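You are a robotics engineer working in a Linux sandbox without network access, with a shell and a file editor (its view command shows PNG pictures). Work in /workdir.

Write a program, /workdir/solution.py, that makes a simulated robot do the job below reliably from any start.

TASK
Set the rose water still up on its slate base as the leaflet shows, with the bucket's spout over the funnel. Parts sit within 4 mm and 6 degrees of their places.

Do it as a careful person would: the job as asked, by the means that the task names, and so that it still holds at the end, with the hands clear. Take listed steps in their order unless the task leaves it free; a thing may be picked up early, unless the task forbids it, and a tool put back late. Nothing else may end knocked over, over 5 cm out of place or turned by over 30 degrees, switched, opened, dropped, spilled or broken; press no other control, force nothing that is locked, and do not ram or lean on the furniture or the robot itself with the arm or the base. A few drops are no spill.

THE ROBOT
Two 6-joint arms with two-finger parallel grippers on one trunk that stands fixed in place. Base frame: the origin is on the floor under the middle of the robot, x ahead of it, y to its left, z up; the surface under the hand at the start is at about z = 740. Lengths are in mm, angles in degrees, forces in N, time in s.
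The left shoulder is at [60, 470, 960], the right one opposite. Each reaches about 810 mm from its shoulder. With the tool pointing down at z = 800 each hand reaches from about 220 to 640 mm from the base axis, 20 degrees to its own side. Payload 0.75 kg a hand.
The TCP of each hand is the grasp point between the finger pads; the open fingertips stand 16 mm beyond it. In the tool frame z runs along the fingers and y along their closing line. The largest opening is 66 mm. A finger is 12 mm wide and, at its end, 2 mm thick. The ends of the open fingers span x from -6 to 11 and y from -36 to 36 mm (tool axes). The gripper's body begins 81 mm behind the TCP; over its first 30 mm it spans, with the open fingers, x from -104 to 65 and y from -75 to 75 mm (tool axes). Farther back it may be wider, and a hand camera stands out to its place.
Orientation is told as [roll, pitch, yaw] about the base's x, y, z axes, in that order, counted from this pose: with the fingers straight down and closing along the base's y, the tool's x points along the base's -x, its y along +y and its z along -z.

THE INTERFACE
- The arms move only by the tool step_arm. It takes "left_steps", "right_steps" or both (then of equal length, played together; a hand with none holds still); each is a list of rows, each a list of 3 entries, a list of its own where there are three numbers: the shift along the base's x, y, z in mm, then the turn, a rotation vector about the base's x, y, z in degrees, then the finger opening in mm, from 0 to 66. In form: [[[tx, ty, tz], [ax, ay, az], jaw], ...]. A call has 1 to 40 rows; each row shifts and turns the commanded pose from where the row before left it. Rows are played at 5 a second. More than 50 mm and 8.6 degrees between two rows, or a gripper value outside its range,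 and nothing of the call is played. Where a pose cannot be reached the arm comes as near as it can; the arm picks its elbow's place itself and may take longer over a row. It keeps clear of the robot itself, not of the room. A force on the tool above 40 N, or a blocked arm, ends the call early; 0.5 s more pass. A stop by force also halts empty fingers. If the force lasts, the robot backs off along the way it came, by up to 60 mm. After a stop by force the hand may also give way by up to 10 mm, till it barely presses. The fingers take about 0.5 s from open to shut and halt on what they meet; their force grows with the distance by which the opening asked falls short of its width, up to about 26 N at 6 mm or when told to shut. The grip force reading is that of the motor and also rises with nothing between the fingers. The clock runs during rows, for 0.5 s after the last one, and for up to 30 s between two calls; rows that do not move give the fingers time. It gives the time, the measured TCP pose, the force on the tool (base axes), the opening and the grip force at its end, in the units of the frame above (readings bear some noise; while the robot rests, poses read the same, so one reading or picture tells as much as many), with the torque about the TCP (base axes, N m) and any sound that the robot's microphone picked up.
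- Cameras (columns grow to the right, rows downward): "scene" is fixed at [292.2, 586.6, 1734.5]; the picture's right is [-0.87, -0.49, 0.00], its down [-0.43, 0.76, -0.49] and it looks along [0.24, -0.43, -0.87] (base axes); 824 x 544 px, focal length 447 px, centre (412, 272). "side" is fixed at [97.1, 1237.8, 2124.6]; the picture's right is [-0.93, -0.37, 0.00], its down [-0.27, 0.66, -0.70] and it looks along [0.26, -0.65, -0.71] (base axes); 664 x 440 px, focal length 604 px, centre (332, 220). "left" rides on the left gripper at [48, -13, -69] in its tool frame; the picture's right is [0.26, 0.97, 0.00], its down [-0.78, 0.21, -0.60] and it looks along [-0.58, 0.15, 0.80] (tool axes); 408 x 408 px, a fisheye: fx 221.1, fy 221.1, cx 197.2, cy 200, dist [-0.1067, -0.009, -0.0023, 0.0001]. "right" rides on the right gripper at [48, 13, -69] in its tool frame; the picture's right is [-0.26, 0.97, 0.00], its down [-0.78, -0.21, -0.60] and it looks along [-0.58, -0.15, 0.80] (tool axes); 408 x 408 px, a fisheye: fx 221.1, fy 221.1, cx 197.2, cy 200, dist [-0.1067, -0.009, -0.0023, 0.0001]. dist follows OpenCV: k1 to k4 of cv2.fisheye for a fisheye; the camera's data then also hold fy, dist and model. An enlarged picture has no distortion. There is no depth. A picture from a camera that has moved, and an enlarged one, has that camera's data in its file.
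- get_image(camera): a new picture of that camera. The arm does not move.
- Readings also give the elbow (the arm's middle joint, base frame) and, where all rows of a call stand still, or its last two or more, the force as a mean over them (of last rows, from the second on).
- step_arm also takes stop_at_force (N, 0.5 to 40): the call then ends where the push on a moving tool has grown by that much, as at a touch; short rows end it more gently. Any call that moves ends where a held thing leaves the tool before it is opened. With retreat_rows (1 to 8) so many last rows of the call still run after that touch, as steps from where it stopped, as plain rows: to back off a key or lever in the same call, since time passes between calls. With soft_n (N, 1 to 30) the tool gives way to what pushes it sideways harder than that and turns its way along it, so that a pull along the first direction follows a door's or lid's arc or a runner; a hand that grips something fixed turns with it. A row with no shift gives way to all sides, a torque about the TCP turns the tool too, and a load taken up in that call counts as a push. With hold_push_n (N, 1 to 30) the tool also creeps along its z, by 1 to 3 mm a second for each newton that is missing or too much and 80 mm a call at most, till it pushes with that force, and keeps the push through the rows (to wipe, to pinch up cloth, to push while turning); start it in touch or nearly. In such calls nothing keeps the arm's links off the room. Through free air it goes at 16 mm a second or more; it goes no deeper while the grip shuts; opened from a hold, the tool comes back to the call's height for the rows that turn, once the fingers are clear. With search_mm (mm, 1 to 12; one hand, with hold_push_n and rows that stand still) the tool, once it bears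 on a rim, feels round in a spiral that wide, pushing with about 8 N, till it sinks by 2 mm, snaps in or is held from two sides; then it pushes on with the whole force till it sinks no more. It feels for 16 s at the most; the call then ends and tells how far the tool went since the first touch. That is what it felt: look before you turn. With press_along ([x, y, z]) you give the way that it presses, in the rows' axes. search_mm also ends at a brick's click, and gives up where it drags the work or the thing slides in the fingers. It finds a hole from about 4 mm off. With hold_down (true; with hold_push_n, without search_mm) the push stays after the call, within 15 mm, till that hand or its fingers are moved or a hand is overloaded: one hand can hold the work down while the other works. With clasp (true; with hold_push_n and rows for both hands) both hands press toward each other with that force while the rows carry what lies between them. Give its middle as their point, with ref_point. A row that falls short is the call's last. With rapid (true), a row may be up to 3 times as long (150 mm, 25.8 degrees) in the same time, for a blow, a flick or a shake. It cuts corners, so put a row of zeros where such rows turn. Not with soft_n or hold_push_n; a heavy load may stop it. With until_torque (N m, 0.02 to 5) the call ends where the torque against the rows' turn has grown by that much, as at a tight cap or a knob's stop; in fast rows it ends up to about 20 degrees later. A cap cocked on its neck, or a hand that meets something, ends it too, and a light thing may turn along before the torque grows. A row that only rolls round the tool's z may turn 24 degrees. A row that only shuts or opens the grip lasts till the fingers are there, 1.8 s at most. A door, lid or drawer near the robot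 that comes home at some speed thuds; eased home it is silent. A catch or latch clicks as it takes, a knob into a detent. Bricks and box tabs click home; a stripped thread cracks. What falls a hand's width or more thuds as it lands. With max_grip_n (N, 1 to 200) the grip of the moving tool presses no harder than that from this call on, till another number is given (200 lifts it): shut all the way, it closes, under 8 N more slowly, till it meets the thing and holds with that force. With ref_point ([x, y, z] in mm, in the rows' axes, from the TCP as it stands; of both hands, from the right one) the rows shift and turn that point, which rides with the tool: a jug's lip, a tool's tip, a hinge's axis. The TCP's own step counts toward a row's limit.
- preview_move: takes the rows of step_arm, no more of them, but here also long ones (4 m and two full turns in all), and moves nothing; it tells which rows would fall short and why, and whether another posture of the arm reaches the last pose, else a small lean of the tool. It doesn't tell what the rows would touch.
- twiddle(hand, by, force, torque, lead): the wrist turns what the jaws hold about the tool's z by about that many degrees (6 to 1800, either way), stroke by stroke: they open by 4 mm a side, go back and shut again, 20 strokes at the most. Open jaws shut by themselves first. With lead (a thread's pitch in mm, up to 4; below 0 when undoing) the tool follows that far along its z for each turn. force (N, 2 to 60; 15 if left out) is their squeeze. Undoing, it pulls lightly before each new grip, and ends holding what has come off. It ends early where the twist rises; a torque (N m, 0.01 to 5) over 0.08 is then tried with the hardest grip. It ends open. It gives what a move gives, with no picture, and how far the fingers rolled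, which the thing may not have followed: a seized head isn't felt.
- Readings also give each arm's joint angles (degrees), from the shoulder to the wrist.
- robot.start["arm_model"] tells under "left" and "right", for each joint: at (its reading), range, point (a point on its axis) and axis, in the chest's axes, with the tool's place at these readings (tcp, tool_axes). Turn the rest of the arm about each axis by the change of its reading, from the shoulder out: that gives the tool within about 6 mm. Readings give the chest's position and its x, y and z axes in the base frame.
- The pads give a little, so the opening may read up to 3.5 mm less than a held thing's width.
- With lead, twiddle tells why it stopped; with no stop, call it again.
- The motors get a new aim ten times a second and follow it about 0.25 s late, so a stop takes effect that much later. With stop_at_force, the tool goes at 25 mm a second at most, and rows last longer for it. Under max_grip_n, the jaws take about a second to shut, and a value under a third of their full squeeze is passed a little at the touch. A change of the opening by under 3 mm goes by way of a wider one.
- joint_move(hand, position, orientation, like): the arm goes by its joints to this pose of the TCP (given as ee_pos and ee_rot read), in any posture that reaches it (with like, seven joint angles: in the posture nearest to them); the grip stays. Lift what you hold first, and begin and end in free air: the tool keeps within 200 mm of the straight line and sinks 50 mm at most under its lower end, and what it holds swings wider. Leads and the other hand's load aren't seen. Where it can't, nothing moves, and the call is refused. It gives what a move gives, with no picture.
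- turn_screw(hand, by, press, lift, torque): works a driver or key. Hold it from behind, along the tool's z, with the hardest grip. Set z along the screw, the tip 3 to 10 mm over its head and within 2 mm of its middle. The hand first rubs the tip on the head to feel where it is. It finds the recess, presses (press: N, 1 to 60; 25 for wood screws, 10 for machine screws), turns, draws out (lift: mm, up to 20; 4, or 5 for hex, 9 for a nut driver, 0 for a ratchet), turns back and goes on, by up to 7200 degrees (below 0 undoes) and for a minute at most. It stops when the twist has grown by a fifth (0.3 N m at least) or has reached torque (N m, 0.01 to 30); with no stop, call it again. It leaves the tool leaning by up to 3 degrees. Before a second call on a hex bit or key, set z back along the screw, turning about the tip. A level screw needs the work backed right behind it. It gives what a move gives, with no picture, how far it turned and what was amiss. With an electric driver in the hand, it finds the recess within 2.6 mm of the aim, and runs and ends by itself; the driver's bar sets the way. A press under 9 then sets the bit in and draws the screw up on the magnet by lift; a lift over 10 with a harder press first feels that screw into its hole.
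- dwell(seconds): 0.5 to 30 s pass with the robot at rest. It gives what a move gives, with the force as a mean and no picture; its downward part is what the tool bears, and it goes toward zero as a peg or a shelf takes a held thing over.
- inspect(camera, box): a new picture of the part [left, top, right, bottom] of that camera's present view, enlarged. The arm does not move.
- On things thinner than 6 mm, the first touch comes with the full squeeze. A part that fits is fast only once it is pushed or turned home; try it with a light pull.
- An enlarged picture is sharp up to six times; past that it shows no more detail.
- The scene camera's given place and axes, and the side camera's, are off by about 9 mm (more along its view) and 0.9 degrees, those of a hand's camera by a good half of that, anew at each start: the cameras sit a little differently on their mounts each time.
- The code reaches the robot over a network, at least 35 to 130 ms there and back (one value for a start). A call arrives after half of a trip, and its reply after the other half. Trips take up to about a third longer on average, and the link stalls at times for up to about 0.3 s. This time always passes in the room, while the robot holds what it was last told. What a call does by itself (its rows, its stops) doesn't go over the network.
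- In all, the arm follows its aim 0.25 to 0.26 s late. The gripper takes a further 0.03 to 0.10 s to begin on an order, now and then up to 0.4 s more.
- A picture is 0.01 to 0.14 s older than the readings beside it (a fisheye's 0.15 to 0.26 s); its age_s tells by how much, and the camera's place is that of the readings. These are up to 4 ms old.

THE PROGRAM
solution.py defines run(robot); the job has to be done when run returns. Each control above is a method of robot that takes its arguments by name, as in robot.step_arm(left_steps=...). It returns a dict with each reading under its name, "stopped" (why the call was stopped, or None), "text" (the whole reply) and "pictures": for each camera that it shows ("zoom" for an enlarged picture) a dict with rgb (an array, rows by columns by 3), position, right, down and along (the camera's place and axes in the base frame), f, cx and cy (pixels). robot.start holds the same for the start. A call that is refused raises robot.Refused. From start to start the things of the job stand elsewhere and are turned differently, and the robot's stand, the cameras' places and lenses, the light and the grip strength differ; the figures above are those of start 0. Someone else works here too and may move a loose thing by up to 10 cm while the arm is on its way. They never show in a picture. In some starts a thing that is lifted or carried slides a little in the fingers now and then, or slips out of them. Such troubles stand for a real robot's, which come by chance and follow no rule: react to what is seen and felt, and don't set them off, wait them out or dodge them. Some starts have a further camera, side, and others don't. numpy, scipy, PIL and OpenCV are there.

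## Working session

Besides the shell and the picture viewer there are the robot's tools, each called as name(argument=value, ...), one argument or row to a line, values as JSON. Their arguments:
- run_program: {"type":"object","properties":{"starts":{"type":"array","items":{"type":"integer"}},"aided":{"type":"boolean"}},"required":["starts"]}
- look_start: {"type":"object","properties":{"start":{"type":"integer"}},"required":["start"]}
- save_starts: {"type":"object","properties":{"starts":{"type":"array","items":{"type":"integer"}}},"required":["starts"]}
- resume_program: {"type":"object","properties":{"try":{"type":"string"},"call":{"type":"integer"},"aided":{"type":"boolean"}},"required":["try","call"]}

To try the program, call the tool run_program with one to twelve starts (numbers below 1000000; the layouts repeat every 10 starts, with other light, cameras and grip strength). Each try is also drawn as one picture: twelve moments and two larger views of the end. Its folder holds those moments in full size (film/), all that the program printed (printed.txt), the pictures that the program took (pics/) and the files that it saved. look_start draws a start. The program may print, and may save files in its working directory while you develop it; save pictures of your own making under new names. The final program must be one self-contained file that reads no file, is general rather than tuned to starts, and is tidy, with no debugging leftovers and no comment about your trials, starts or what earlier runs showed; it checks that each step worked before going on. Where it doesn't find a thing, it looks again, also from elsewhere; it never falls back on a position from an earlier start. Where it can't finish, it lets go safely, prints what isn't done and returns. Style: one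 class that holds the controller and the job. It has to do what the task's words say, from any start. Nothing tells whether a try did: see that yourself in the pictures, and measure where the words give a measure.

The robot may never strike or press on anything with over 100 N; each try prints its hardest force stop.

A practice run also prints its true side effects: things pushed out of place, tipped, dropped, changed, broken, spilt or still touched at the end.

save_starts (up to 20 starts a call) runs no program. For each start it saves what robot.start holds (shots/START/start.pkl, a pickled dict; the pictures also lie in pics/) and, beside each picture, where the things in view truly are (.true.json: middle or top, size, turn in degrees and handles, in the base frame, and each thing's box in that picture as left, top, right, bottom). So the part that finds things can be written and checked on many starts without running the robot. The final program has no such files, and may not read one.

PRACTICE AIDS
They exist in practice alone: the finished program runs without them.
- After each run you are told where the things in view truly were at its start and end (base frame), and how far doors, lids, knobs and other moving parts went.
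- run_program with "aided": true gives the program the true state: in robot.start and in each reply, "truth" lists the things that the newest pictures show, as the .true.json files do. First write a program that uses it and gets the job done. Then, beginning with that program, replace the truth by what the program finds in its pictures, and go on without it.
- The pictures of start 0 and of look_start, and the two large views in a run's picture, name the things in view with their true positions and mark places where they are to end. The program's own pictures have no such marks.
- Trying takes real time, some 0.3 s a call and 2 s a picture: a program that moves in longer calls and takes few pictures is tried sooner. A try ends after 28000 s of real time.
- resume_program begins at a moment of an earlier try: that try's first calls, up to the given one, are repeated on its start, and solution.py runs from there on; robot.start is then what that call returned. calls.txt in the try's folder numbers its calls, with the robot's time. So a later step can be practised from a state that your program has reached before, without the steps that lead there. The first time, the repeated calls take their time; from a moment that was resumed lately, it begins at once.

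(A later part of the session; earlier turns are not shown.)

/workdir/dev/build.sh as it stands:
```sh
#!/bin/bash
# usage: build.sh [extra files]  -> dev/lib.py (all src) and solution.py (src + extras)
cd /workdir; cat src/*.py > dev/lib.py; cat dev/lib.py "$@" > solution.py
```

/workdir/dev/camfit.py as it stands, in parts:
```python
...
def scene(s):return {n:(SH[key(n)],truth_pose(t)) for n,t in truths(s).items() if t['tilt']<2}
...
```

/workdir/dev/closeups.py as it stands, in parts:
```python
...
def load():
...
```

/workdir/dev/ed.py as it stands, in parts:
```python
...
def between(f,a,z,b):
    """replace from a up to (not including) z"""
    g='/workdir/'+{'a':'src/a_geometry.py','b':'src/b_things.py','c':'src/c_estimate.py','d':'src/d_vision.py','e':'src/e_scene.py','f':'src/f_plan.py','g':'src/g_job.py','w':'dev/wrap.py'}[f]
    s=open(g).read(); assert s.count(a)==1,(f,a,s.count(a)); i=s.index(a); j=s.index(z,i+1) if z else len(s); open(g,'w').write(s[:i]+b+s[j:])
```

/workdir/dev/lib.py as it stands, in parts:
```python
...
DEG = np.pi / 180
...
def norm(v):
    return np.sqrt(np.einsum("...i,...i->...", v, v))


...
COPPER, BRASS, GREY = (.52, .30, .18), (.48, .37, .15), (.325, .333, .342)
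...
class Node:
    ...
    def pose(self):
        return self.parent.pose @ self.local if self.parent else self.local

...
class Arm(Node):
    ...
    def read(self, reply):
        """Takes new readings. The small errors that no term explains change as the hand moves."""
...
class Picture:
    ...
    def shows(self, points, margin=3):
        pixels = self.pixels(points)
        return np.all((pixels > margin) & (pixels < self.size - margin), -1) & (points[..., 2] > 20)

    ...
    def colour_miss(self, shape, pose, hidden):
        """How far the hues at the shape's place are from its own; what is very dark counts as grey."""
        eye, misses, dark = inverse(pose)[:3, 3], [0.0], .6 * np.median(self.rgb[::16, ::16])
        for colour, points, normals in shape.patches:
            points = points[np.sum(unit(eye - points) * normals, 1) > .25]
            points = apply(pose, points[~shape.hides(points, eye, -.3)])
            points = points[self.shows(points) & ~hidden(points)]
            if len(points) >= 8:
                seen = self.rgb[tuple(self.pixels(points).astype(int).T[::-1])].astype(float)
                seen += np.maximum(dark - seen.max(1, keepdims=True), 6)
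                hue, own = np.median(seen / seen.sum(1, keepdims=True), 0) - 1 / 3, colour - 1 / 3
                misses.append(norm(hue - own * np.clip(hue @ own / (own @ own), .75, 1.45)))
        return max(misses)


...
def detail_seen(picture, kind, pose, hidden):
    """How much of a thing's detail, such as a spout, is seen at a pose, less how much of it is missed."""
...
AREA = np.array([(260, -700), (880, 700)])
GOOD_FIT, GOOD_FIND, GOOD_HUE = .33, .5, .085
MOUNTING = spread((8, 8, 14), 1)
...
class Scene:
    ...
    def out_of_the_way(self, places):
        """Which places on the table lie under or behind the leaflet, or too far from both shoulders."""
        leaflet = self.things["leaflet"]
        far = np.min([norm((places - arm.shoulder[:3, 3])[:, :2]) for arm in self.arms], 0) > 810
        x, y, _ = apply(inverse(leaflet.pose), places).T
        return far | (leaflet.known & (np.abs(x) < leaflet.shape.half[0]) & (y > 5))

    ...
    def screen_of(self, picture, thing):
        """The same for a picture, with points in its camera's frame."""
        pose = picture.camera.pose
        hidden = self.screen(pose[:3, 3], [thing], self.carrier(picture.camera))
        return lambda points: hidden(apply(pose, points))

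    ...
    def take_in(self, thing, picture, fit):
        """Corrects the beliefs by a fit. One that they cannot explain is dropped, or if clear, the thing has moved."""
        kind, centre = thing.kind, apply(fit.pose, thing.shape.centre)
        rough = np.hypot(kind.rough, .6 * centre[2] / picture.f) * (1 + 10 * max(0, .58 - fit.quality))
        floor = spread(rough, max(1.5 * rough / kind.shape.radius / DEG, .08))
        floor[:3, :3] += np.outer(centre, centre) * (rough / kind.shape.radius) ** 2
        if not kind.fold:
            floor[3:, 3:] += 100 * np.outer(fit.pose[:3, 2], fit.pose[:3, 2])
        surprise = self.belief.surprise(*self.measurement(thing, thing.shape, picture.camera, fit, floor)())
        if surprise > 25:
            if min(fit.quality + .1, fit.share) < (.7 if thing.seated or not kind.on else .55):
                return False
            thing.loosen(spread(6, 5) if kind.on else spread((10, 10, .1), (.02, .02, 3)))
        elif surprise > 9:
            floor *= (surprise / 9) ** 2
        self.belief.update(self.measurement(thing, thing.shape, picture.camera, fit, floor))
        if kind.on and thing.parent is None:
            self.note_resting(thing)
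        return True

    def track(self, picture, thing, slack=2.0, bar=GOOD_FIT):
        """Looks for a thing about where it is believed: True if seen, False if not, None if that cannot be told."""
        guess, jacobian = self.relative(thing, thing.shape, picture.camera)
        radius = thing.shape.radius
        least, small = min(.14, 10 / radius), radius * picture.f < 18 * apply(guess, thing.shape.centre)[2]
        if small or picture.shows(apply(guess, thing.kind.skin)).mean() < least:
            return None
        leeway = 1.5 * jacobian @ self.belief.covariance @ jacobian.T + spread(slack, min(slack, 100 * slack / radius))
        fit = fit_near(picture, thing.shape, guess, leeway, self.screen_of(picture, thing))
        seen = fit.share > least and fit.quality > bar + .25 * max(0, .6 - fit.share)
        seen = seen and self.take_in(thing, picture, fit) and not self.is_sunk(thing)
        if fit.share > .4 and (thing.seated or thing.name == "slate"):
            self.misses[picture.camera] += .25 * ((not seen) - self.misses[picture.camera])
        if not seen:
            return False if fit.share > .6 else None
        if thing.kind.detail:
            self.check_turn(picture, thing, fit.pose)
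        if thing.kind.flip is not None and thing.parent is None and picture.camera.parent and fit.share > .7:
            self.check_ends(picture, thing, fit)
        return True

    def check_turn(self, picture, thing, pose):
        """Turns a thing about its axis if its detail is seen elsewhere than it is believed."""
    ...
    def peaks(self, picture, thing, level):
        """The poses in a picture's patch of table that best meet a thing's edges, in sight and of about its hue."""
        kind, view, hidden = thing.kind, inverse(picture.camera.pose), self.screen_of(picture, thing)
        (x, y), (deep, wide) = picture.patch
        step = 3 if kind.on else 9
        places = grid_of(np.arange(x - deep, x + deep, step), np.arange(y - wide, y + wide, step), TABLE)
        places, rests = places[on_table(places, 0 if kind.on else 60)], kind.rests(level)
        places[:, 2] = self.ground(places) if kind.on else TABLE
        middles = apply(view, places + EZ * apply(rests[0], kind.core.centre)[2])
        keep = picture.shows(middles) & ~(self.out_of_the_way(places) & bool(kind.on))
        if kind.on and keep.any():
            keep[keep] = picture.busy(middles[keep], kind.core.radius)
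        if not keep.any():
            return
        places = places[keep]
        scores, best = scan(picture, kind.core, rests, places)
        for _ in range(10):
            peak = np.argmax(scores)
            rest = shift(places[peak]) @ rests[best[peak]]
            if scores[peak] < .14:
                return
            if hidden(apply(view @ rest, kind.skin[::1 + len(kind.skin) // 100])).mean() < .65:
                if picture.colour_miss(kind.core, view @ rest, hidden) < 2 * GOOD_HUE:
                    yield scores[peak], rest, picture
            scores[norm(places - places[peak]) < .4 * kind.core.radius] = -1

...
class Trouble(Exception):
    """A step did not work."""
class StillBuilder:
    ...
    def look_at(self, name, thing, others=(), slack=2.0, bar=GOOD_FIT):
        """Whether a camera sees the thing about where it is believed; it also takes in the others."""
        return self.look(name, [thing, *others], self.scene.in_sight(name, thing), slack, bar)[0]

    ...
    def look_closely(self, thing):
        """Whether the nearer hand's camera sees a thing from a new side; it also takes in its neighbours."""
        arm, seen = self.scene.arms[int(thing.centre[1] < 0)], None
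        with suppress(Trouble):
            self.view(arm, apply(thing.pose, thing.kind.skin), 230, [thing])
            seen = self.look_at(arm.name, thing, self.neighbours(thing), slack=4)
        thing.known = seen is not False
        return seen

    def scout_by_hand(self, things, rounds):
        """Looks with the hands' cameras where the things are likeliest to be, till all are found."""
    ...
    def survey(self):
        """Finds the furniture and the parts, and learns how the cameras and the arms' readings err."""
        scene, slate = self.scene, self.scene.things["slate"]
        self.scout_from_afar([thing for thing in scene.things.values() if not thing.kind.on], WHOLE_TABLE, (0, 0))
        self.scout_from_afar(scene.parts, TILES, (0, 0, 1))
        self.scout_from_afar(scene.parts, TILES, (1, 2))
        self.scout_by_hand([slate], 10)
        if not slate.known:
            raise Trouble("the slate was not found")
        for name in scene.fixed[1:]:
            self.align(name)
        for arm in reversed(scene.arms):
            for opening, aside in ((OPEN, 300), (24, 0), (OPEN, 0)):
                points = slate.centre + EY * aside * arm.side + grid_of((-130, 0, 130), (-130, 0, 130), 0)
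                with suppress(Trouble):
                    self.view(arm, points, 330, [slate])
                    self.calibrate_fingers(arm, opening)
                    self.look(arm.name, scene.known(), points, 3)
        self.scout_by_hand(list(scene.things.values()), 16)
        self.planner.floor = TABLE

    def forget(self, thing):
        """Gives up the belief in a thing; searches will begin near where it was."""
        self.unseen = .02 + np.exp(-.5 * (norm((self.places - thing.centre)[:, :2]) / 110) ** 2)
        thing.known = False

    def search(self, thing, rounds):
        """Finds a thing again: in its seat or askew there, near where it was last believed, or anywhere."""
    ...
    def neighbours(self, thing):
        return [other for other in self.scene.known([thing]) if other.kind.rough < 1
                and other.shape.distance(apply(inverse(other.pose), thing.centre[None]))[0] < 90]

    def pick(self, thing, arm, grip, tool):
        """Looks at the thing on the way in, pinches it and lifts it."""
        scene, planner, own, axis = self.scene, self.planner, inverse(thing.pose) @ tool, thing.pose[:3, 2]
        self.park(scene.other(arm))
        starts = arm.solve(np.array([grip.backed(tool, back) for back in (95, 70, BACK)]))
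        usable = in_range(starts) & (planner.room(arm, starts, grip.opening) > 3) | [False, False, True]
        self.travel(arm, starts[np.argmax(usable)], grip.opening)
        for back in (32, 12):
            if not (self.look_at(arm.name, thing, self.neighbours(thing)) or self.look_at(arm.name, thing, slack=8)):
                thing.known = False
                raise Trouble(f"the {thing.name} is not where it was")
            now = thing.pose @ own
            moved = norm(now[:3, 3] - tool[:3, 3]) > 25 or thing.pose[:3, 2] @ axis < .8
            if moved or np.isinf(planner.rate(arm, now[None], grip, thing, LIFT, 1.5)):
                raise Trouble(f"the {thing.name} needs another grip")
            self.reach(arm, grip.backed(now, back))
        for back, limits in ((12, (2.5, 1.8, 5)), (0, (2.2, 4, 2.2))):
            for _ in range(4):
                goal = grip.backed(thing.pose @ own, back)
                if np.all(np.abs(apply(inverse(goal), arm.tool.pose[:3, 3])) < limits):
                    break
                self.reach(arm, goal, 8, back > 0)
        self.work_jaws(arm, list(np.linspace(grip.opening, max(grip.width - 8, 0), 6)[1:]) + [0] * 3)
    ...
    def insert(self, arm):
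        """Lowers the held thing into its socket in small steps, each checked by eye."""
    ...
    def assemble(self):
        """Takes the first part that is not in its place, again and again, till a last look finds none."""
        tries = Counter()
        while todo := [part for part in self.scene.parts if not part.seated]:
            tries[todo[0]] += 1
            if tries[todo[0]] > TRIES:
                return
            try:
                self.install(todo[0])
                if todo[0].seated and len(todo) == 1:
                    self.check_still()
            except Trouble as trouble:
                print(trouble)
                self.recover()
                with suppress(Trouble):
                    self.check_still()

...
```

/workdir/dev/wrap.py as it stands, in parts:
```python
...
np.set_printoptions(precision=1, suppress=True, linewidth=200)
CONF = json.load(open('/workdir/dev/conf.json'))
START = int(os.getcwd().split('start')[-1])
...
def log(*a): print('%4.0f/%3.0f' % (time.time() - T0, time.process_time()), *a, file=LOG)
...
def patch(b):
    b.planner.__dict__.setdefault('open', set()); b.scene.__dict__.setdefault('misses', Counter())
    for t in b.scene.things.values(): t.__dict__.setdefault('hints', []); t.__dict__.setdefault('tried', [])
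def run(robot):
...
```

```bash
cd /workdir; cat src/c_estimate.py
```

```text
# ------------------------------------------------------------------ estimation
# Cameras, arms and things are frames in one tree. One Kalman filter holds the errors of them all.

class Filter:
    """The joint covariance of the errors of all its members."""

    def __init__(self):
        self.members, self.covariance = [], np.zeros((0, 0))

    def enrol(self, member, covariance):
        """Takes in a member with `absorb`; gives its slice of the state."""
        first = len(self.covariance)
        self.covariance = block_diag(self.covariance, covariance)
        self.members.append(member)
        return slice(first, len(self.covariance))

    def surprise(self, jacobian, miss, noise):
        """The squared size of a measurement's miss, in standard errors."""
        return miss @ np.linalg.solve(jacobian @ self.covariance @ jacobian.T + noise, miss)

    def update(self, measure):
        """Takes in a measurement; `measure` gives its jacobian, miss and noise at the present estimate."""
        moved = np.zeros(len(self.covariance))
        for _ in range(2):
            jacobian, miss, noise = measure()
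            shared = self.covariance @ jacobian.T
            gain = shared @ np.linalg.inv(jacobian @ shared + noise)
            step = gain @ (miss + jacobian @ moved) - moved
            moved += step
            for member in self.members:
                member.absorb(step[member.slot])
        shrunk = self.covariance - gain @ shared.T
        self.covariance = (shrunk + shrunk.T) / 2

    def redefine(self, slot, rows, noise):
        """From now on the errors in the slot are `rows` times the present state, plus noise."""
        self.covariance[slot] = rows @ self.covariance
        self.covariance[:, slot] = self.covariance @ rows.T
        self.covariance[slot, slot] += noise


class Node:
    """A frame with an uncertain pose in its parent; its error is a twist in its own axes."""

    def __init__(self, belief, parent, local, covariance):
        self.belief, self.parent, self.local = belief, parent, local
        self.slot = belief.enrol(self, covariance)

    @property
    def pose(self):
        return self.parent.pose @ self.local if self.parent else self.local

    def absorb(self, error):
        self.local = self.local @ frame(turn(error[3:]), error[:3])

    def loosen(self, covariance):
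        self.belief.covariance[self.slot, self.slot] += covariance

    def inherited(self, pivot):
        return self.parent.jacobian(pivot) if self.parent else np.zeros((6, len(self.belief.covariance)))

    def own(self, pivot):
        pose = self.pose
        return lever(pivot - pose[:3, 3]) @ both(pose[:3, :3])

    def jacobian(self, pivot):
        """How the filter's errors move this frame, as a twist in base axes about the pivot."""
        rows = self.inherited(pivot)
        rows[:, self.slot] = self.own(pivot)
        return rows


class Thing(Node):
    """A part or a piece of furniture.

    `tried` holds the hand poses at which it has been pinched so far, `hints` the places that looked like it.
    """

    def __init__(self, belief, kind):
        super().__init__(belief, None, np.eye(4), np.eye(6))
        self.kind, self.name, self.shape = kind, kind.name, kind.shape
        self.known = self.seated = self.turn_seen = False
        self.tried, self.hints = [], []

    @property
    def centre(self):
        return apply(self.pose, self.shape.centre)

    def covers(self, points):
        """Which points lie over the slab that a piece of furniture stands on."""
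        x, y, _ = apply(inverse(self.pose), points).T
        return self.shape.solids[0].distance(x, y, np.ones_like(x)) < 0

    def put(self, pose, covariance, beside=None, parent=None):
        """Believes the thing at the pose, with the errors of the node `beside` and more of its own."""
        self.parent, self.known, self.turn_seen = parent, True, False
        self.local = inverse(parent.pose) @ pose if parent else pose
        centre = self.centre
        rows, back = self.inherited(centre), np.linalg.inv(self.own(centre))
        rows = (beside.jacobian(centre) if beside else 0) - rows
        self.belief.redefine(self.slot, back @ rows, back @ covariance @ back.T)

    def hand_to(self, parent, covariance):
        """Leaves the thing where it is and lets it ride with another parent, or with none."""
        pose, centre = self.pose, self.centre
        rows, back = self.jacobian(centre), np.linalg.inv(self.own(centre))
        self.parent, self.local = parent, inverse(parent.pose) @ pose if parent else pose
        self.belief.redefine(self.slot, back @ (rows - self.inherited(centre)), back @ covariance @ back.T)

    def loosen(self, covariance):
        self.hand_to(self.parent, covariance)


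# ------------------------------------------------------------------------ arms
# Joints: waist, shoulder, elbow, forearm roll, wrist pitch, wrist roll, in radians.

DOWN = np.diag([-1.0, 1, -1])
UPPER_ARM, FOREARM, HAND = np.array([60.0, 0, 300]), 300.0, 199.7
LOWEST = np.array([-120, -60, 20, -168, 6, -170]) * DEG
HIGHEST = np.array([120, 70.5, 165, 168, 120, 170]) * DEG
MIDDLE = np.array([0, 10, 90, 0, 60, 0]) * DEG
OPEN, FINGER_BALLS, ARM_BALLS = 66.0, 54, 11


def links(joints):
    """Elbows, wrists and tool poses for rows of joint angles, in the shoulder's frame."""
    upper = about("ZY", joints[:, :2])
    fore = about("ZY", np.c_[joints[:, 0], joints[:, 1] + joints[:, 2]])
    hand = fore @ about("ZYZ", joints[:, 3:])
    elbow = upper @ UPPER_ARM
    wrist = elbow + FOREARM * fore[:, :, 2]
    return elbow, wrist, frames(hand, wrist + HAND * hand[:, :, 2])


def joints_for(tools):
    """Joint angles with elbow and wrist bent forward; out of reach, the elbow reads below its range."""
    wrist = tools[:, :3, 3] - HAND * tools[:, :3, 2]
    waist, out, upper = np.arctan2(wrist[:, 1], wrist[:, 0]), norm(wrist[:, :2]), norm(UPPER_ARM)
    bend = np.arccos(np.clip((norm(wrist) ** 2 - upper ** 2 - FOREARM ** 2) / (2 * upper * FOREARM), -1, 1))
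    lean = np.arctan2(out, wrist[:, 2]) - np.arctan2(FOREARM * np.sin(bend), upper + FOREARM * np.cos(bend))
    crook = np.arctan2(UPPER_ARM[0], UPPER_ARM[2])
    w = about("ZY", np.c_[waist, lean + bend]).transpose(0, 2, 1) @ tools[:, :3, :3]
    return np.c_[waist, lean - crook, bend + crook, np.arctan2(w[:, 1, 2], w[:, 0, 2]),
                 np.arccos(np.clip(w[:, 2, 2], -1, 1)), np.arctan2(w[:, 2, 1], -w[:, 2, 0])]


def in_range(joints, margin=0.0):
    return np.all((joints > LOWEST + margin) & (joints < HIGHEST - margin), axis=-1)


@lru_cache(8)
def finger_shape(opening):
    """The two fingers in the tool's frame."""
    gap = opening / 2 - .17
    cuts = ((16, -1.54, 8.3, 0, 1.5), (-30, -18.96, 17.29, 4.82, 22.05), (-62, -32, 30, 6, 24))
    loops = np.array([[(a, gap + c, z), (b, gap + c, z), (b, gap + d, z), (a, gap + d, z)] for z, a, b, c, d in cuts])
    return Shape([Block(loops[k:k + 2] * [1, side, 1]) for k in (0, 1) for side in (1, -1)])


@lru_cache(16)
def hand_balls(opening, side):
    """Balls (x, y, z, radius) in the tool's frame: FINGER_BALLS over the fingers, then those over the rest."""
    cuts = ((14.8, -2, 8.6, 1.2, 1.2), (10, -4, 9.6, 2.4, 1.9), (4, -6, 10.8, 4.2, 2.9), (-4, -9, 12.2, 6.4, 4.3),
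            (-14, -13, 14.2, 9.2, 6), (-26, -17.5, 16.6, 12.6, 8.2), (-41, -23, 22, 14.5, 9.5),
            (-57, -29, 30, 16, 11), (-70, -22, 22, 17, 12))
    fingers = [(x, sign * (opening / 2 + y), z, r) for z, low, high, y, r in cuts
               for x in np.linspace(low + r, high - r, 3) for sign in (1, -1)]
    rail = [(x, y, -90, 20) for x in (-9, 9) for y in range(-60, 61, 20)]
    housing = [(-80, y, -121, 32) for y in (-16, 16)] + [(-45, 0, -128, 22)]
    lens = [(55, -15 * side, -84, 17), (32, -10 * side, -88, 12)]
    return np.array(fingers + rail + housing + lens + [(0, 0, -122, 38), (0, 0, -152, 42), (0, 0, -190, 48)])


class Arm(Node):
    """One arm: what its motors read and were told, and where that truly puts its hand.

    It is `adrift` while the aim that its motors hold is not known.
    """

    wander = spread(.6, .13)

    def __init__(self, belief, name, reply):
        self.name, self.side = name, 1 if name == "left" else -1
        self.shoulder = shift((60, 470 * self.side, 960))
        self.faults = np.zeros((3, 6))
        sizes = np.r_[1.2, 1.2, 1.2, 2.2, 2.2, 2.2, np.full(6, .4), 0, .7, .7, 0, .7, 0] * DEG
        super().__init__(belief, Node(belief, None, self.shoulder, spread(6, .5)), np.eye(4), np.diag(sizes ** 2))
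        self.tool = Node(belief, self, np.eye(4), self.wander)
        picture = reply["pictures"][name]
        self.camera = Node(belief, self.tool, inverse(self.read_pose(reply)) @ camera_pose(picture), spread(4.5, .4))
        self.joints = self.aim = joints_for((inverse(self.shoulder) @ self.read_pose(reply))[None])[0]
        self.bias, self.adrift = np.zeros(6), True
        self.jaw = self.opening = OPEN
        self.held = self.grip = self.origin = None
        self.read(reply)

    def read_pose(self, reply):
        rotation = Rotation.from_euler("xyz", reply[self.name + "_ee_rot"], degrees=True).as_matrix()
        return frame(rotation @ DOWN, reply[self.name + "_ee_pos"])

    def read(self, reply):
        """Takes new readings. The small errors that no term explains change as the hand moves."""
        before, now = links(self.joints[None])[2][0], inverse(self.shoulder) @ self.read_pose(reply)
        self.joints, self.opening = joints_for(now[None])[0], reply[self.name + "_grip_width"]
        if reply[self.name + "_joint angles"][5] < 0:
            self.joints[3:] = self.joints[3:] * [1, -1, 1] - np.pi * np.sign(self.joints[3:]) * [1, 0, 1]
        gone = twist_between(before, now, before[:3, 3])
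        kept = np.exp(-norm(gone[:3]) / 300 - norm(gone[3:]) / (40 * DEG) - .015)
        self.absorb(np.zeros(18))
        slot, local = self.tool.slot, self.tool.local
        self.tool.local = frame(turn(kept * turn_vector(local[:3, :3])), kept * local[:3, 3])
        self.belief.redefine(slot, kept * np.eye(len(self.belief.covariance))[slot], (1 - kept ** 2) * self.wander)

    @staticmethod
    def terms(joints):
        """What each joint's error is made of: a constant, its angle, and the lever of the load on it."""
        elbow, wrist, tools = links(joints)
        out = np.c_[np.cos(joints[:, 0]), np.sin(joints[:, 0]), np.zeros(len(joints))]
        levers = np.zeros_like(joints)
        for joint, point in ((1, 0), (2, elbow), (4, wrist)):
            levers[:, joint] = np.sum((tools[:, :3, 3] - point) * out, 1) / 600
        return np.stack([np.ones_like(joints), joints - MIDDLE, levers], 1)

    def true_joints(self, joints):
        return joints + np.sum(self.terms(joints) * self.faults, 1)

    def true_links(self, joints):
        base, (elbow, wrist, tools) = self.parent.pose, links(self.true_joints(joints))
        return apply(base, elbow), apply(base, wrist), base @ tools @ self.tool.local

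    def solve(self, tools):
        """The readings at which the hand truly has these poses."""
        joints = goal = joints_for(inverse(self.parent.pose) @ tools @ inverse(self.tool.local))
        for _ in range(2):
            joints = goal - np.sum(self.terms(joints) * self.faults, 1)
        return joints

    def within_reach(self, tool):
        """The hand's pose, leant a little about the foot of what it holds if the arm is too short for it."""
        pivot = (tool @ self.held.local if self.held else tool)[:3, 3]
        lean = np.r_[0, 0, 0, unit(cross(pivot - self.shoulder[:3, 3], EZ))]
        tools = np.array([nudge(tool, angle * lean, pivot) for angle in np.linspace(0, 4 * DEG, 17)])
        _, shoulder, elbow = self.solve(tools).T[:3]
        return tools[np.argmax(np.minimum(HIGHEST[1] - shoulder, elbow - LOWEST[2]).clip(None, DEG))]

    def aim_for(self, joints, way=0):
        """The aim that holds the arm's weight at a posture, and overcomes each joint's friction in its `way`."""
        elbow, wrist, tool = (link[0] for link in links(joints[None]))
        out = np.array([np.cos(joints[0]), np.sin(joints[0]), 0])
        elbow, wrist, tool = elbow @ out, wrist @ out, tool[:3, 3] @ out
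        loads = np.array([1, (.25 * elbow + .55 * wrist + .2 * tool) / 500, (.7 * wrist + .3 * tool - elbow) / 350,
                          1, (tool - wrist) / 200, 1])
        friction = np.maximum(np.abs(loads) * [.33, .86, .48, .14, .12, .25], .12)
        return joints + self.bias + (way * friction - loads * [0, 1.55, .52, 0, .22, 0]) * DEG

    def absorb(self, error):
        self.faults = self.faults + error.reshape(3, 6)
        self.local = links(self.true_joints(self.joints[None]))[2][0]

    def balls(self, joints, opening):
        """Centres for each row of joints, and radii, of balls that cover fingers, hand and arm, in that order."""
        elbow, wrist, tools = self.true_links(joints)
        hand, shoulder = hand_balls(opening, self.side), self.parent.pose[:3, 3]
        fore = [wrist + share * (elbow - wrist) for share in np.linspace(.1, 1, 7)]
        upper = [elbow + share * (shoulder - elbow) for share in (.2, .4, .6, .8)]
        centres = hand[:, :3] @ tools[:, :3, :3].transpose(0, 2, 1) + tools[:, None, :3, 3]
        return np.concatenate([centres, np.stack(fore + upper, 1)], 1), np.r_[hand[:, 3], [46] * 4, [58] * 3, [66] * 4]

    def turns(self, pivot):
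        """The twist about the pivot that each joint gives the hand."""
        base, joints = self.parent.pose, self.true_joints(self.joints[None])
        elbow, wrist, tool = (link[0] for link in links(joints))
        across, along = turn(EZ * joints[0, 0]) @ EY, unit(wrist - elbow)
        axes = np.array([EZ, across, across, along, turn(along * joints[0, 3]) @ across, tool[:3, 2]]) @ base[:3, :3].T
        points = apply(base, np.array([0 * EZ, 0 * EZ, elbow, wrist, wrist, wrist]))
        return np.c_[cross(axes, pivot - points), axes].T

    def own(self, pivot):
        return (self.turns(pivot)[:, None] * self.terms(self.joints[None])[0]).reshape(6, -1)


def camera_pose(picture):
    axes = np.array([picture["right"], picture["down"], picture["along"]], float).T
    return frame(Rotation.from_matrix(axes).as_matrix(), picture["position"])
```

```bash
cd /workdir; cat src/f_plan.py
```

```text
# -------------------------------------------------------------------- planning

FAR = 30.0                                          # gaps wider than this count as free air
LIFT, BACK, HOVER = 32.0, 45.0, 25.0                # straight ways: off the table, along the fingers, over a socket
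STRIDE = np.array([500, 500, 400, 120, 200, 80])    # what a radian of each joint counts as in a way's length
PLATFORM_EDGE, PLATFORM_TOP, ROOM_SIDE = 200, 850, 780
LAMP_SIDE = 440                                     # free width from the cooler board's middle toward the floor lamp


class Grip:
    """A way to pinch a thing: the hand's poses in the thing's frame, one for each side it may come from.

    The fingertips go `beyond` the site and lean by `tilt` from its axis. A `tight` grip is for
    cramped or far places: it opens less, comes in more from above and makes do with less room.
    """

    def __init__(self, kind, number, beyond, tilt, tight):
        self.site, self.width = kind.grips[number]
        self.tilt, self.opening = tilt, min(OPEN, round(self.width + (12 if tight else 16)))
        self.rise, self.least = (2.0, -1.0) if tight else (0.0, 0.0)
        self.tools = self.site @ SPINS @ frame(turn(-EY * tilt) @ DOWN) @ shift((-2.7, 0, beyond - 16))
        self.cost = 1.2 * number + .3 * (8 - beyond) + 3 * tight
        self.free = np.full(AZIMUTHS, True) if tight else np.arange(AZIMUTHS) % 2 == 0
        for opening, back, gap in [(self.width + 3, 0, .2)] + [(self.opening, back, 2) for back in (0, 10, 25)]:
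            balls, tools = hand_balls(opening, 0), self.backed(self.tools[:AZIMUTHS if kind.keyed else 1], back)
            centres = balls[:, :3] @ tools[:, :3, :3].transpose(0, 2, 1) + tools[:, None, :3, 3]
            gaps = kind.shape.distance(centres.reshape(-1, 3)).reshape(len(tools), -1) - balls[:, 3]
            self.free &= (gaps[:, :FINGER_BALLS].min(1) > gap) & (gaps[:, FINGER_BALLS:].min(1) > 5)

    def backed(self, tools, distance):
        """Hand poses drawn back along the way in."""
        tools = tools.copy()
        tools[..., :3, 3] += distance * unit(self.rise * EZ - tools[..., :3, 2])
        return tools


@lru_cache(None)
def grips_for(kind, tight):
    """All ways to pinch a kind of thing; a slender one lying flat leaves room for the fingers' very ends alone."""
    grips = []
    for tilt in np.array(range(-135, 136, 5) if tight else range(-180, 180, 15)) * DEG:
        depths = [8, 4] + [max(2.5 - 5 * abs(np.cos(tilt)), 0)] * int(kind.slender and abs(np.cos(tilt)) < .8)
        grips += [Grip(kind, number, beyond, tilt, tight) for number in range(len(kind.grips)) for beyond in depths]
    return [grip for grip in grips if grip.free.any()]


class Planner:
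    """Chooses grips, places and ways that keep clear of all that the scene holds."""

    def __init__(self, scene):
        self.scene, self.floor = scene, TABLE + 180
        self.chance, self.eyes, self.open = np.random.default_rng(0), [], set()

    def gaps(self, centres, radii, but):
        """How far each ball is from the nearest thing, up to FAR."""
        x, y, z = centres.transpose(2, 0, 1)
        floor, board = np.where(x > PLATFORM_EDGE, self.floor, TABLE), self.scene.things["cooler board"]
        gaps = np.min([z - floor, np.maximum(x - PLATFORM_EDGE, z - PLATFORM_TOP), ROOM_SIDE - np.abs(y)], 0)
        if board.known:
            gaps = np.minimum(gaps, np.maximum(PLATFORM_EDGE - x, y - board.centre[1] + LAMP_SIDE))
        gaps, radii = np.minimum(gaps - radii, FAR), np.broadcast_to(radii, gaps.shape)
        for thing in self.scene.known(but):
            near = np.nonzero(norm(centres - thing.centre) - radii < thing.shape.radius + FAR)
            points = apply(inverse(thing.pose), centres[near])
            close = norm(np.maximum(np.abs(points - thing.shape.centre) - thing.shape.half, 0)) - radii[near] < FAR
            if close.any():
                near, doubt = tuple(index[close] for index in near), 2 * max(0, thing.kind.rough - 1)
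                gaps[near] = np.minimum(gaps[near], thing.shape.distance(points[close]) - radii[near] - doubt)
        return gaps

    def room(self, arm, joints, opening, but=()):
        """For each posture, by how much the arm is farther from things and from itself than it must be."""
        centres, radii = arm.balls(joints, opening)
        margins = np.r_[np.full(FINGER_BALLS, 2.0), np.full(len(radii) - FINGER_BALLS - ARM_BALLS, 7), [15] * ARM_BALLS]
        hand, own = slice(FINGER_BALLS - 6, -ARM_BALLS - 3), slice(1 - ARM_BALLS, None)
        apart = norm(centres[:, hand, None] - centres[:, None, own]) - radii[hand, None] - radii[own]
        return np.where(apart.min((1, 2)) > -6, self.gaps(centres, radii + margins, but).min(1), -FAR)

    def rate(self, arm, tools, grip, thing, lift, leeway=0.0):
        """How well the hand can come to each pose, and lift the thing from it; -inf if it cannot."""
        joints, least = arm.solve(tools), grip.least - leeway
        left, scores = np.flatnonzero(in_range(joints, -leeway * DEG)), np.full(len(tools), -np.inf)
        room, spare = np.full(len(tools), 6.0), np.full(len(tools), 14.0)
        for poses, opening in ((tools, grip.opening), (grip.backed(tools, BACK), grip.opening),
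                               (shift(EZ * lift) @ tools, grip.width), (tools, grip.width),
                               (grip.backed(tools, BACK / 2), grip.opening)):
            if len(left):
                postures = arm.solve(poses[left])
                spare[left] = np.minimum(spare[left], np.minimum(postures - LOWEST, HIGHEST - postures).min(1) / DEG)
                keep = (spare[left] > 3 + 3 * grip.least - leeway) & (np.abs(postures - joints[left]).max(1) < 40 * DEG)
                left, postures = left[keep], postures[keep]
            if len(left):
                room[left] = np.minimum(room[left], self.room(arm, postures, opening, [thing]))
                left = left[room[left] > least]
        scores[left] = room[left] + .35 * spare[left] - np.abs(joints[left]) @ [0, 0, 0, 1, 0, .5]
        return scores

    def rate_grips(self, grips, thing, pose, lift, wanted=True):
        """The same for each arm, grip and side, on the thing at a pose; also gives the hand's poses."""
        if not thing.kind.keyed:
            pose = pose @ frame(turn(EZ * np.arctan2(pose[2, 1], pose[2, 0])))
        tools, scores = pose @ np.array([grip.tools for grip in grips]), np.full((2, len(grips), AZIMUTHS), -np.inf)
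        for width, grip in {grip.width: grip for grip in grips}.items():
            alike = np.array([one.free & (one.width == width) for one in grips])
            for arm, own, some in zip(self.scene.arms, scores, np.broadcast_to(wanted & alike, scores.shape)):
                if some.any():
                    own[some] = self.rate(arm, tools[some], grip, thing, lift)
        weight = cross(apply(pose, thing.shape.centre) - apply(pose, np.array([one.site[:3, 3] for one in grips])), EZ)
        return scores - .12 * np.abs(np.sum(weight[:, None] * tools[..., :3, 1], -1)), tools

    def rate_goal(self, grips, thing, goal, lift, wanted=True):
        """How well each arm, grip and side serves to put the thing at the goal, turned as it may be."""
        if thing.kind.keyed:
            return np.max([self.rate_grips(grips, thing, goal @ spin, lift, wanted)[0] for spin in thing.kind.turns], 0)
        rows = np.any(np.atleast_3d(wanted), 2, keepdims=True)
        return self.rate_grips(grips, thing, goal, lift, rows)[0].max(2, keepdims=True)

    def choose_grip(self, grips, thing, pose, ends):
        """The best (score, arm, grip, hand pose) to take the thing from a pose, given each grip's worth at the end."""
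        scores, tools = self.rate_grips(grips, thing, pose, LIFT, np.isfinite(ends))
        slant = np.abs(np.array([grip.tools for grip in grips])[..., 2, 0] + .45)
        scores += ends - [[grip.cost] for grip in grips] - slant
        for tool in thing.tried:
            scores -= 3 * (np.sum(tools[..., :3, :3] * tool[:3, :3], (2, 3)) > 2.75)
        arm, row, side = best = np.unravel_index(np.argmax(scores), scores.shape)
        return (scores[best], self.scene.arms[arm], grips[row], tools[row, side]) if np.isfinite(scores[best]) else None

    def choose_turn(self, arm, goal, lift):
        """How the goal is best turned about its axis for the thing as it now lies in the hand, or None."""
        thing = arm.held
        tools = goal @ thing.kind.turns @ inverse(thing.local)
        scores = self.rate(arm, tools, arm.grip, thing, lift, 2) - .002 * norm(STRIDE * (arm.solve(tools) - arm.joints))
        return thing.kind.turns[np.argmax(scores)] if np.isfinite(scores.max()) else None

    @staticmethod
    def attitudes(thing):
        """How a thing may be put down on its way: upright, or as it now lies, or from upside down on its side."""
        lying = [] if thing.pose[2, 2] > .9 else [thing.pose] if thing.pose[2, 2] > -.75 else thing.kind.rests(1)[:1]
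        return [np.eye(3)] + [pose[:3, :3] for pose in lying]

    def free_spots(self, thing, rotation=np.eye(3)):
        """Poses for the thing in an attitude on free table or board, the roomiest first."""
        kind, places = thing.kind, grid_of(range(350, 661, 20), range(-480, 481, 20), TABLE)
        spins = SPINS[::6] if rotation[2, 2] < 1 else SPINS[:AZIMUTHS // kind.fold:6] if kind.keyed else SPINS[:1]
        rest = frame(rotation, np.r_[-rotation[:2] @ kind.core.centre, -np.min(kind.shape.point @ rotation[2])])
        places[:, 2] = self.scene.ground(places)
        others = np.vstack([apply(other.pose, other.kind.skin)[:, :2] for other in self.scene.known([thing])])
        free = cdist(places[:, :2], others).min(1) - kind.core.half[:2].max()
        free[places[:, 2] > TABLE + BOARD] = 0
        worth = np.minimum(free, 50) - .15 * norm(places[:, :2] - [450, 0])
        for _ in range(14):
            best = np.argmax(np.where(free > 10, worth, -np.inf))
            if free[best] > 10:
                free[norm(places - places[best]) < 55] = 0
                for spot in shift(places[best]) @ spins @ rest:
                    if cdist(apply(spot, kind.skin)[:, :2], others).min() > 10:
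                        yield spot

    def stopovers(self, thing, grips, rotation):
        """Free spots that the thing can be taken to, each with the best grip for that."""
        usable = np.isfinite(self.rate_grips(grips, thing, thing.pose, LIFT)[0])
        for spot in self.free_spots(thing, rotation) if usable.any() else ():
            first = self.choose_grip(grips, thing, thing.pose, self.rate_goal(grips, thing, spot, HOVER, usable))
            if first:
                yield spot, first

    def plan(self, thing):
        """(arm, grip, hand pose, stopover): how to take the thing to its seat, or else to a stopover, or None.

        Where no stopover leads straight to the seat, it is the one that offers most grips from the thing's top.
        """
        kind, seat, options, found = thing.kind, self.scene.seat(thing), [], []
        for tight in (False, True):
            grips = grips_for(kind, tight)
            options.append((grips, self.rate_goal(grips, thing, seat, kind.depth + HOVER)))
            direct = self.choose_grip(grips, thing, thing.pose, options[-1][1])
            if direct:
                return *direct[1:], None
        ways, usual = [option for option in options if np.isfinite(option[1]).any()], options[0][0]
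        for rotation in self.attitudes(thing) if ways else ():
            for grips, _ in options:
                for spot, first in islice(self.stopovers(thing, grips, rotation), 16):
                    onward = self.choose_grip(ways[0][0], thing, spot, ways[0][1])
                    if onward:
                        worth = onward[0] - .3 * len(found)
                    else:
                        counts = np.isfinite(self.rate_grips(usual, thing, spot, LIFT)[0]).sum((0, 2))
                        worth = np.sqrt(counts @ [max(0, np.cos(grip.tilt)) for grip in usual])
                    found.append((bool(onward), worth + first[0], *first[1:], spot))
                    if sum(one[0] for one in found) >= 4:
                        break
                if any(one[0] for one in found):
                    return max(found, key=lambda one: one[:2])[2:]
        return max(found, key=lambda one: one[1])[2:] if found else None

    def is_open(self, thing, moves, plenty=1):
        """Whether grips enough will reach a thing when its turn comes, if some parts are moved to other poses."""
        with self.scene.foreseen(thing, moves):
            return any(np.isfinite(self.rate_grips(grips_for(thing.kind, tight), thing, thing.pose, LIFT)[0]).sum()
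                       >= plenty * enough for tight, enough in ((False, 2), (True, 20)))

    def set_aside(self, part, thing):
        """The move that takes a part to a spot where the thing, which may be that part, will be open; or None."""
        for rotation in self.attitudes(part):
            for tight in (False, True):
                for spot, first in islice(self.stopovers(part, grips_for(part.kind, tight), rotation), 8):
                    if self.is_open(thing, {part: spot}, 3 if part is thing else .5):
                        return part, *first[1:], spot
        return None

    def next_move(self, thing):
        """(part, arm, grip, hand pose, stopover) for what is to be moved now that it is the thing's turn, or None.

        That is the thing itself, unless a later part lies on it, would be walled in by the still, or is in its way.
        """
        if (top := self.scene.topmost(thing)) is not thing:
            return self.set_aside(top, top)
        later = [part for part in self.scene.parts_after(thing) if part.known and not part.seated]
        for part in [part for part in later if part not in self.open]:
            if self.is_open(part, {}):
                self.open.add(part)
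            elif move := self.set_aside(part, part):
                return move
        if plan := self.plan(thing):
            return thing, *plan
        for part in later if not self.is_open(thing, {}, .5) else ():
            if norm(part.centre - thing.centre) < 250 and self.is_open(thing, {part: shift(-1000 * EZ)}, .5):
                if move := self.set_aside(part, thing):
                    return move
        return None

    def way_room(self, arm, joints, opening):
        """The room on a way: for the arm, for what it holds, and from the other arm."""
        room, (centres, radii) = self.room(arm, joints, opening, [arm.held]), arm.balls(joints, opening)
        centres, radii = centres[:, FINGER_BALLS - 12:], radii[FINGER_BALLS - 12:]
        if arm.held:
            tools, points = arm.true_links(joints)[2], apply(arm.held.local, thin_out(arm.held.kind.skin, 16))
            load = points @ tools[:, :3, :3].transpose(0, 2, 1) + tools[:, None, :3, 3]
            room = np.minimum(room, self.gaps(load, 8.0, [arm.held]).min(1))
            centres, radii = np.concatenate([centres, load], 1), np.r_[radii, np.full(len(points), 8)]
        other = self.scene.other(arm)
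        theirs, sizes = other.balls(other.joints[None], OPEN)
        apart = (cdist(centres.reshape(-1, 3), theirs[0]) - sizes).min(1).reshape(len(joints), -1) - radii
        return np.minimum(room, apart.min(1) - 25)

    def route(self, arm, goal, opening, berth, tipping):
        """Postures that lead the arm to a posture by straight joint moves, or None.

        The way keeps a berth where its ends allow, and tips what is held by no more than `tipping` beyond them.
        """
        ends = np.array([arm.joints, goal])
        tools, slack = arm.true_links(ends)[2], self.way_room(arm, ends, opening) - 1
        whole = twist_between(*tools, tools[0, :3, 3])
        poses = [shift(EZ * lift) @ nudge(tools[0], share * whole, tools[0, :3, 3]) @ shift(-EZ * back)
                 for share in (0, .33, .67, 1) for lift, back in ((0, 50), (50, 0), (60, 60), (130, 0), (210, 0))]
        random = ends[0] + self.chance.uniform(-.1, 1.1, (60, 1)) * (ends[1] - ends[0]) \
            + self.chance.normal((0, -.35, 0, 0, .2, 0), (.2, .2, .25, .2, .3, .3), (60, 6))
        nodes = np.vstack([arm.solve(np.array(poses)), random])
        nodes = nodes[in_range(nodes)]
        nodes = np.vstack([ends, nodes[self.way_room(arm, nodes, opening) > berth]])

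        def lean(joints):
            return np.arccos(np.clip(arm.true_links(joints)[2][:, 2, :3] @ arm.held.local[:3, 2], -1, 1))

        def is_free(a, b):
            joints = np.linspace(nodes[a], nodes[b], int(lengths[a, b] / 14) + 3)
            need = np.minimum(np.min(slack + .008 * berth * cdist(joints * STRIDE, ends * STRIDE), 1), berth)
            return np.all(self.way_room(arm, joints, opening) > need) and not (
                arm.held and lean(joints).max() > lean(ends).max() + tipping)

        lengths, proven = cdist(nodes * STRIDE, nodes * STRIDE) + 30, set()
        for _ in range(300):
            before, path = dijkstra(lengths, indices=0, return_predecessors=True)[1], [1]
            while path[0] > 0:
                path.insert(0, before[path[0]])
            if path[0] < 0:
                break
            for a, b in zip(path, path[1:]):
                if (a, b) not in proven and not is_free(a, b):
                    lengths[a, b] = lengths[b, a] = 0
                    break
                proven.add((a, b))
            else:
                return nodes[path]
        return None

    def viewpoint(self, arm, points, distance, but=()):
        """A posture from which the hand's camera sees the points clearly and unlike before, or None."""
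        scene, target = self.scene, points.mean(0)
        window = unit(np.array([-.3, .07 * arm.side, .95]))
        angles = self.chance.uniform((-180, 5, -100), (180, 60, 100), (600, 3)) * DEG * [1, -1, 1]
        turns = about("ZYZ", angles) @ DOWN @ swing(window, EZ)
        sights = turns @ window
        eyes = target - distance * self.chance.uniform(.85, 1.4, (len(sights), 1)) * sights
        joints = arm.solve(frames(turns, eyes - turns @ arm.camera.local[:3, 3]))
        worth = -.001 * norm(STRIDE * (joints - arm.joints)) - .3 * np.abs(joints[:, 3]) - .005 * norm(eyes - target)
        for eye in self.eyes[-8:]:
            worth -= 2 * np.exp(-norm(eyes - eye) / (.4 * distance))
        usable = np.flatnonzero(in_range(joints, 5 * DEG))
        usable = usable[self.room(arm, joints[usable], OPEN) > 15] if len(usable) else usable
        usable, points = usable[np.argsort(-worth[usable])[:12]], points[::1 + len(points) // 40]
        if not len(usable):
            return None
        hidden = [scene.screen(eye, but, arms=[scene.other(arm)])(points).mean() for eye in eyes[usable]]
        best = usable[np.argmax(worth[usable] - 4 * np.array(hidden))]
        self.eyes.append(eyes[best])
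        return joints[best]

    def rest_posture(self, arm):
        """The folded posture that hides least of the table from the fixed cameras."""
        scene, places = self.scene, grid_of(range(320, 720, 50), range(-550, 551, 50), TABLE + 30)
        postures = np.array([[waist * arm.side, -28, 122, 0, 72, 0] for waist in (-78, -45, -20, 0)]) * DEG

        def hiding(posture):
            covers = [arm.balls(posture[None], OPEN)]
            return sum(behind_balls(scene.cameras[name].pose[:3, 3], covers, places).mean() * weight
                       for name, weight in zip(scene.fixed, (1, .5)))
        return min(postures, key=hiding)
```

```bash
cd /workdir; for r in runs/02[2-7]_*; do echo "$(basename $r | sed 's/_start/:/') $(grep -h 'not where\|another grip' $r/printed.txt | sed 's/the //; s/ is not where it was//; s/ needs another grip/*/' | uniq -c | sed 's/  */ /g' | tr '\n' ' ')"; done | awk 'NF>1' | tr '\n' ';'; ls -d runs/02[2-7]_* | wc -l
```

```text
022:112  1 pot ;022:116  1 burner ;023:121  1 stand  1 sieve ;023:125  1 wick holder  1 sieve ;023:126  1 pot ;023:128  1 wick holder ;024:121  1 wick holder ;024:135  1 burner ;024:136  1 stand ;024:141  1 dome ;025:135  1 column ;025:143  2 stand ;025:144  1 burner ;025:145  1 sieve ;026:151  1 wick holder* ;026:155  2 pipe ;026:156  1 pot ;026:157  1 coil ;026:160  1 burner ;026:162  1 burner ;026:163  1 basket ;027:165  1 pipe ;027:169  9 funnel ;027:174  1 burner ;70
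```

```bash
cd /workdir; cat > /tmp/e1.py <<'E'
import sys; sys.path.insert(0,'/workdir/dev'); from ed import *
sub('e','''        if not kind.fold:
            floor[3:, 3:] += 100 * np.outer(fit.pose[:3, 2], fit.pose[:3, 2])
''','''        if kind.detail or not kind.fold:
            shown = detail_seen(picture, kind, fit.pose, self.screen_of(picture, thing)) if kind.detail else 0
            floor[3:, 3:] += np.outer(fit.pose[:3, 2], fit.pose[:3, 2]) * (.1 * DEG / max(shown, 2e-4)) ** 2
''')
sub('d','''own; what is very dark counts as grey."""''','''own; nothing very dark passes for a colour."""''')
sub('d','''np.maximum(dark - seen.max(1, keepdims=True), 6)''','''np.maximum(dark * (colour[0] > GREY[0]) - seen.max(1, keepdims=True), 6)''')
sub('c','''    `tried` holds the hand poses at which it has been pinched so far, `hints` the places that looked like it.
''','''    `tried` holds the hand poses at which it has been pinched so far, `hints` the places that looked like it,
    `denials` those where a close look did not find it, and `evidence` how well each camera has seen it.
''')
sub('c','''        self.tried, self.hints = [], []
''','''        self.tried, self.hints, self.denials, self.evidence = [], [], [], Counter()
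''')
sub('c','''    def hand_to(self, parent, covariance):''','''    def deny(self):
        """Takes in that a close look has not found the thing where it was believed."""
        self.denials.append(self.centre)
        self.known = False

    def hand_to(self, parent, covariance):''')
sub('e','''        keep = picture.shows(middles) & ~(self.out_of_the_way(places) & bool(kind.on))
''','''        keep = picture.shows(middles) & ~(self.out_of_the_way(places) & bool(kind.on))
        keep &= sum(norm((places - denied)[:, :2]) < 70 for denied in thing.denials) < 2 + bool(picture.camera.parent)
''')
sub('e','''        if thing.kind.detail:
            self.check_turn(''','''        thing.evidence[picture.camera] = max(thing.evidence[picture.camera], fit.quality)
        if thing.kind.detail:
            self.check_turn(''')
sub('g','''        thing.known = seen is not False
        return seen''','''        if seen is False:
            thing.deny()
        return seen''')
sub('g','''                thing.known = False
                raise Trouble(f"the {thing.name} is not where it was")''','''                thing.deny()
                raise Trouble(f"the {thing.name} is not where it was")''')
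sub('g','''        self.scout_by_hand(list(scene.things.values()), 16)
''','''        for part in scene.parts:
            if part.known and sum(part.evidence.values()) < SURE_FIND:
                self.look_closely(part)
        self.scout_by_hand(list(scene.things.values()), 16)
''')
sub('e','''GOOD_FIT, GOOD_FIND, GOOD_HUE = .33, .5, .085''','''GOOD_FIT, GOOD_FIND, SURE_FIND, GOOD_HUE = .33, .5, .68, .085''')
sub('g','''                if todo[0].seated and len(todo) == 1:''','''                if todo[0].seated and (todo[0].kind.keyed or len(todo) == 1):''')
sub('w',"t.__dict__.setdefault('tried', [])","t.__dict__.setdefault('tried', []); t.__dict__.setdefault('denials', []); t.__dict__.setdefault('evidence', Counter())")
E
python /tmp/e1.py; dev/build.sh dev/wrap.py; awk 'length>120' dev/lib.py; grep -n "look_closely" src/g_job.py
```

```text
215:    def look_closely(self, thing):
264:                self.look_closely(part)
286:                if scene.is_home(thing) or self.look_closely(thing):
316:                self.look_closely(wanted)
492:                    self.look_closely(thing)
510:            if not self.look_closely(thing) or thing.centre[2] < LOOSE_TOP:
```

```bash
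cd /workdir; cat > /tmp/e2.py <<'E'
import sys; sys.path.insert(0,'/workdir/dev'); from ed import *
between('c','    def deny(self):','    def hand_to(self, parent','''    def confirm(self, there):
        """Takes in whether a close look has left the thing where it was believed."""
        self.denials += [] if there else [self.centre]
        self.known = bool(there)

''')
sub('g','''        if seen is False:
            thing.deny()
        return seen''','''        thing.confirm(seen is not False)
        return seen''')
sub('g','''            if not (self.look_at(arm.name, thing, self.neighbours(thing)) or self.look_at(arm.name, thing, slack=8)):
                thing.deny()
''','''            seen = self.look_at(arm.name, thing, self.neighbours(thing))
            thing.confirm(seen or self.look_at(arm.name, thing, slack=8))
            if not thing.known:
''')
E
python /tmp/e2.py; dev/build.sh dev/wrap.py; awk 'length>120' dev/lib.py; sed -n '/def confirm/,/def hand_to/p' src/c_estimate.py; python - <<'E'
import json,glob,numpy as np
for s in range(10):
    tr={t['name']:t for f in glob.glob(f'/workdir/shots/{s}/pics/*.true.json') for t in json.load(open(f))['things']}
    out=[]
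    for n,t in tr.items():
        c=np.array(t['centre']); d=min(np.hypot(c[0]-60,c[1]-470),np.hypot(c[0]-60,c[1]+470))
        if 'pipe' in n: out.insert(0,f"PIPE {c.round().astype(int).tolist()} t{t['tilt']:.0f} turn {t.get('turn')}")
        elif d>665 and 'board' not in n: out.append(f"{n[-10:]} {d:.0f} ({c[0]:.0f},{c[1]:.0f}) t{t['tilt']:.0f}")
    print(s,' | '.join(out))
E
```

```text
    def confirm(self, there):
        """Takes in whether a close look has left the thing where it was believed."""
        self.denials += [] if there else [self.centre]
        self.known = bool(there)

    def hand_to(self, parent, covariance):
0 PIPE [472, -403, 773] t0 turn None | onion dome 705 (635,62) t0 | oling coil 736 (678,-70) t0
1 PIPE [417, -492, 768] t4 turn None | still base 695 (653,-107) t0 | tal basket 694 (622,62) t0 | den pillar 716 (772,-396) t0
2 PIPE [367, -2, 764] t0 turn None
3 PIPE [733, -263, 764] t0 turn None | ter bottle 686 (743,-533) t0
4 PIPE [406, -108, 764] t0 turn None | rit burner 713 (663,-89) t0 | ing bucket 677 (712,-288) t90
5 PIPE [329, -243, 764] t0 turn None
6 PIPE [318, -317, 768] t4 turn None
7 PIPE [420, -275, 768] t4 turn None | den pillar 697 (692,-175) t0
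8 PIPE [411, -133, 773] t0 turn None | still base 674 (641,129) t0 | ing bucket 665 (616,-105) t0 | oling coil 736 (634,10) t0
9 PIPE [330, -335, 768] t4 turn None | copper pot 720 (626,-25) t0 | ter bottle 672 (638,-128) t0
```

```bash
cd /workdir; python - <<'E'
import glob,re,numpy as np
D=lambda c:min(np.hypot(c[0]-60,c[1]-470),np.hypot(c[0]-60,c[1]+470))
seen=set()
for f in sorted(glob.glob('runs/0[12]*/log.txt')):
    L=open(f).read().split('\n'); last={}
    for i,l in enumerate(L):
        m=re.search(r'PICK (.*?) (left|right) .* at \[(.*?)\]',l)
        if m: last[m[1]]=np.array(m[3].split(),float)
        m=re.search(r'TROUBLE the (.*?) is not where',l)
        if m and m[1] in last:
            for k in L[i:i+120]:
                n=re.search(r'found %s L\d \[(.*?)\].*-> True'%m[1],k)
                if n:
                    a,b=last[m[1]],np.array(n[1].split(),float); key=(f.split('start')[1],m[1])
                    if key not in seen and 15<np.linalg.norm(a-b)<150: print(f[5:-8].replace('_start',':'),m[1][:6],a[:2].round().astype(int),(b-a)[:2].round().astype(int),'%.0f'%np.linalg.norm((a-b)[:2]),'D %.0f>%.0f'%(D(a),D(b)))
                    seen.add(key); break
E
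```

```text
013:57 wick h [496 450] [62 73] 96 D 436>500
015:69 sieve [524 438] [-85  41] 94 D 466>380
016:73 sieve [388 -34] [19 64] 67 D 546>560
017:80 pot [529 202] [-3 68] 68 D 541>507
019:96 basket [326 334] [ 55 -42] 70 D 299>367
019:98 pot [316 286] [ 70 -54] 88 D 316>404
019:99 dome [340 104] [-48 -72] 87 D 460>495
021:102 burner [ 354 -148] [58 80] 99 D 436>534
021:104 burner [666 -89] [  4 -56] 56 D 716>691
021:108 basket [491 260] [60  0] 60 D 479>534
023:121 stand [360 436] [33 72] 79 D 302>335
023:125 wick h [355 363] [19 54] 57 D 314>318
023:126 pot [522 351] [ -4 -74] 75 D 478>498
023:128 wick h [674 392] [ 10 -60] 61 D 619>639
024:121 wick h [ 369 -101] [-17 -86] 88 D 481>407
024:135 burner [341 242] [ 34 -45] 56 D 362>416
024:136 stand [478 485] [28 67] 73 D 418>453
024:141 dome [430  -1] [-116   -9] 116 D 598>526
025:135 column [412 425] [-40 -49] 63 D 355>326
025:144 burner [662 -86] [79 16] 80 D 714>790
025:145 sieve [480 277] [-91 -33] 97 D 462>400
026:155 pipe [382 538] [12 16] 20 D 329>344
026:156 pot [523 352] [-72 -46] 86 D 478>424
026:157 coil [ 489 -170] [-91   1] 91 D 523>452
026:160 burner [367 318] [10 62] 63 D 342>329
026:162 burner [ 358 -149] [60 63] 87 D 438>525
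026:163 basket [590 151] [-83 -38] 91 D 619>572
027:165 pipe [ 331 -250] [-8  3] 8 D 349>345
027:174 burner [661 -88] [39 50] 64 D 712>772
```

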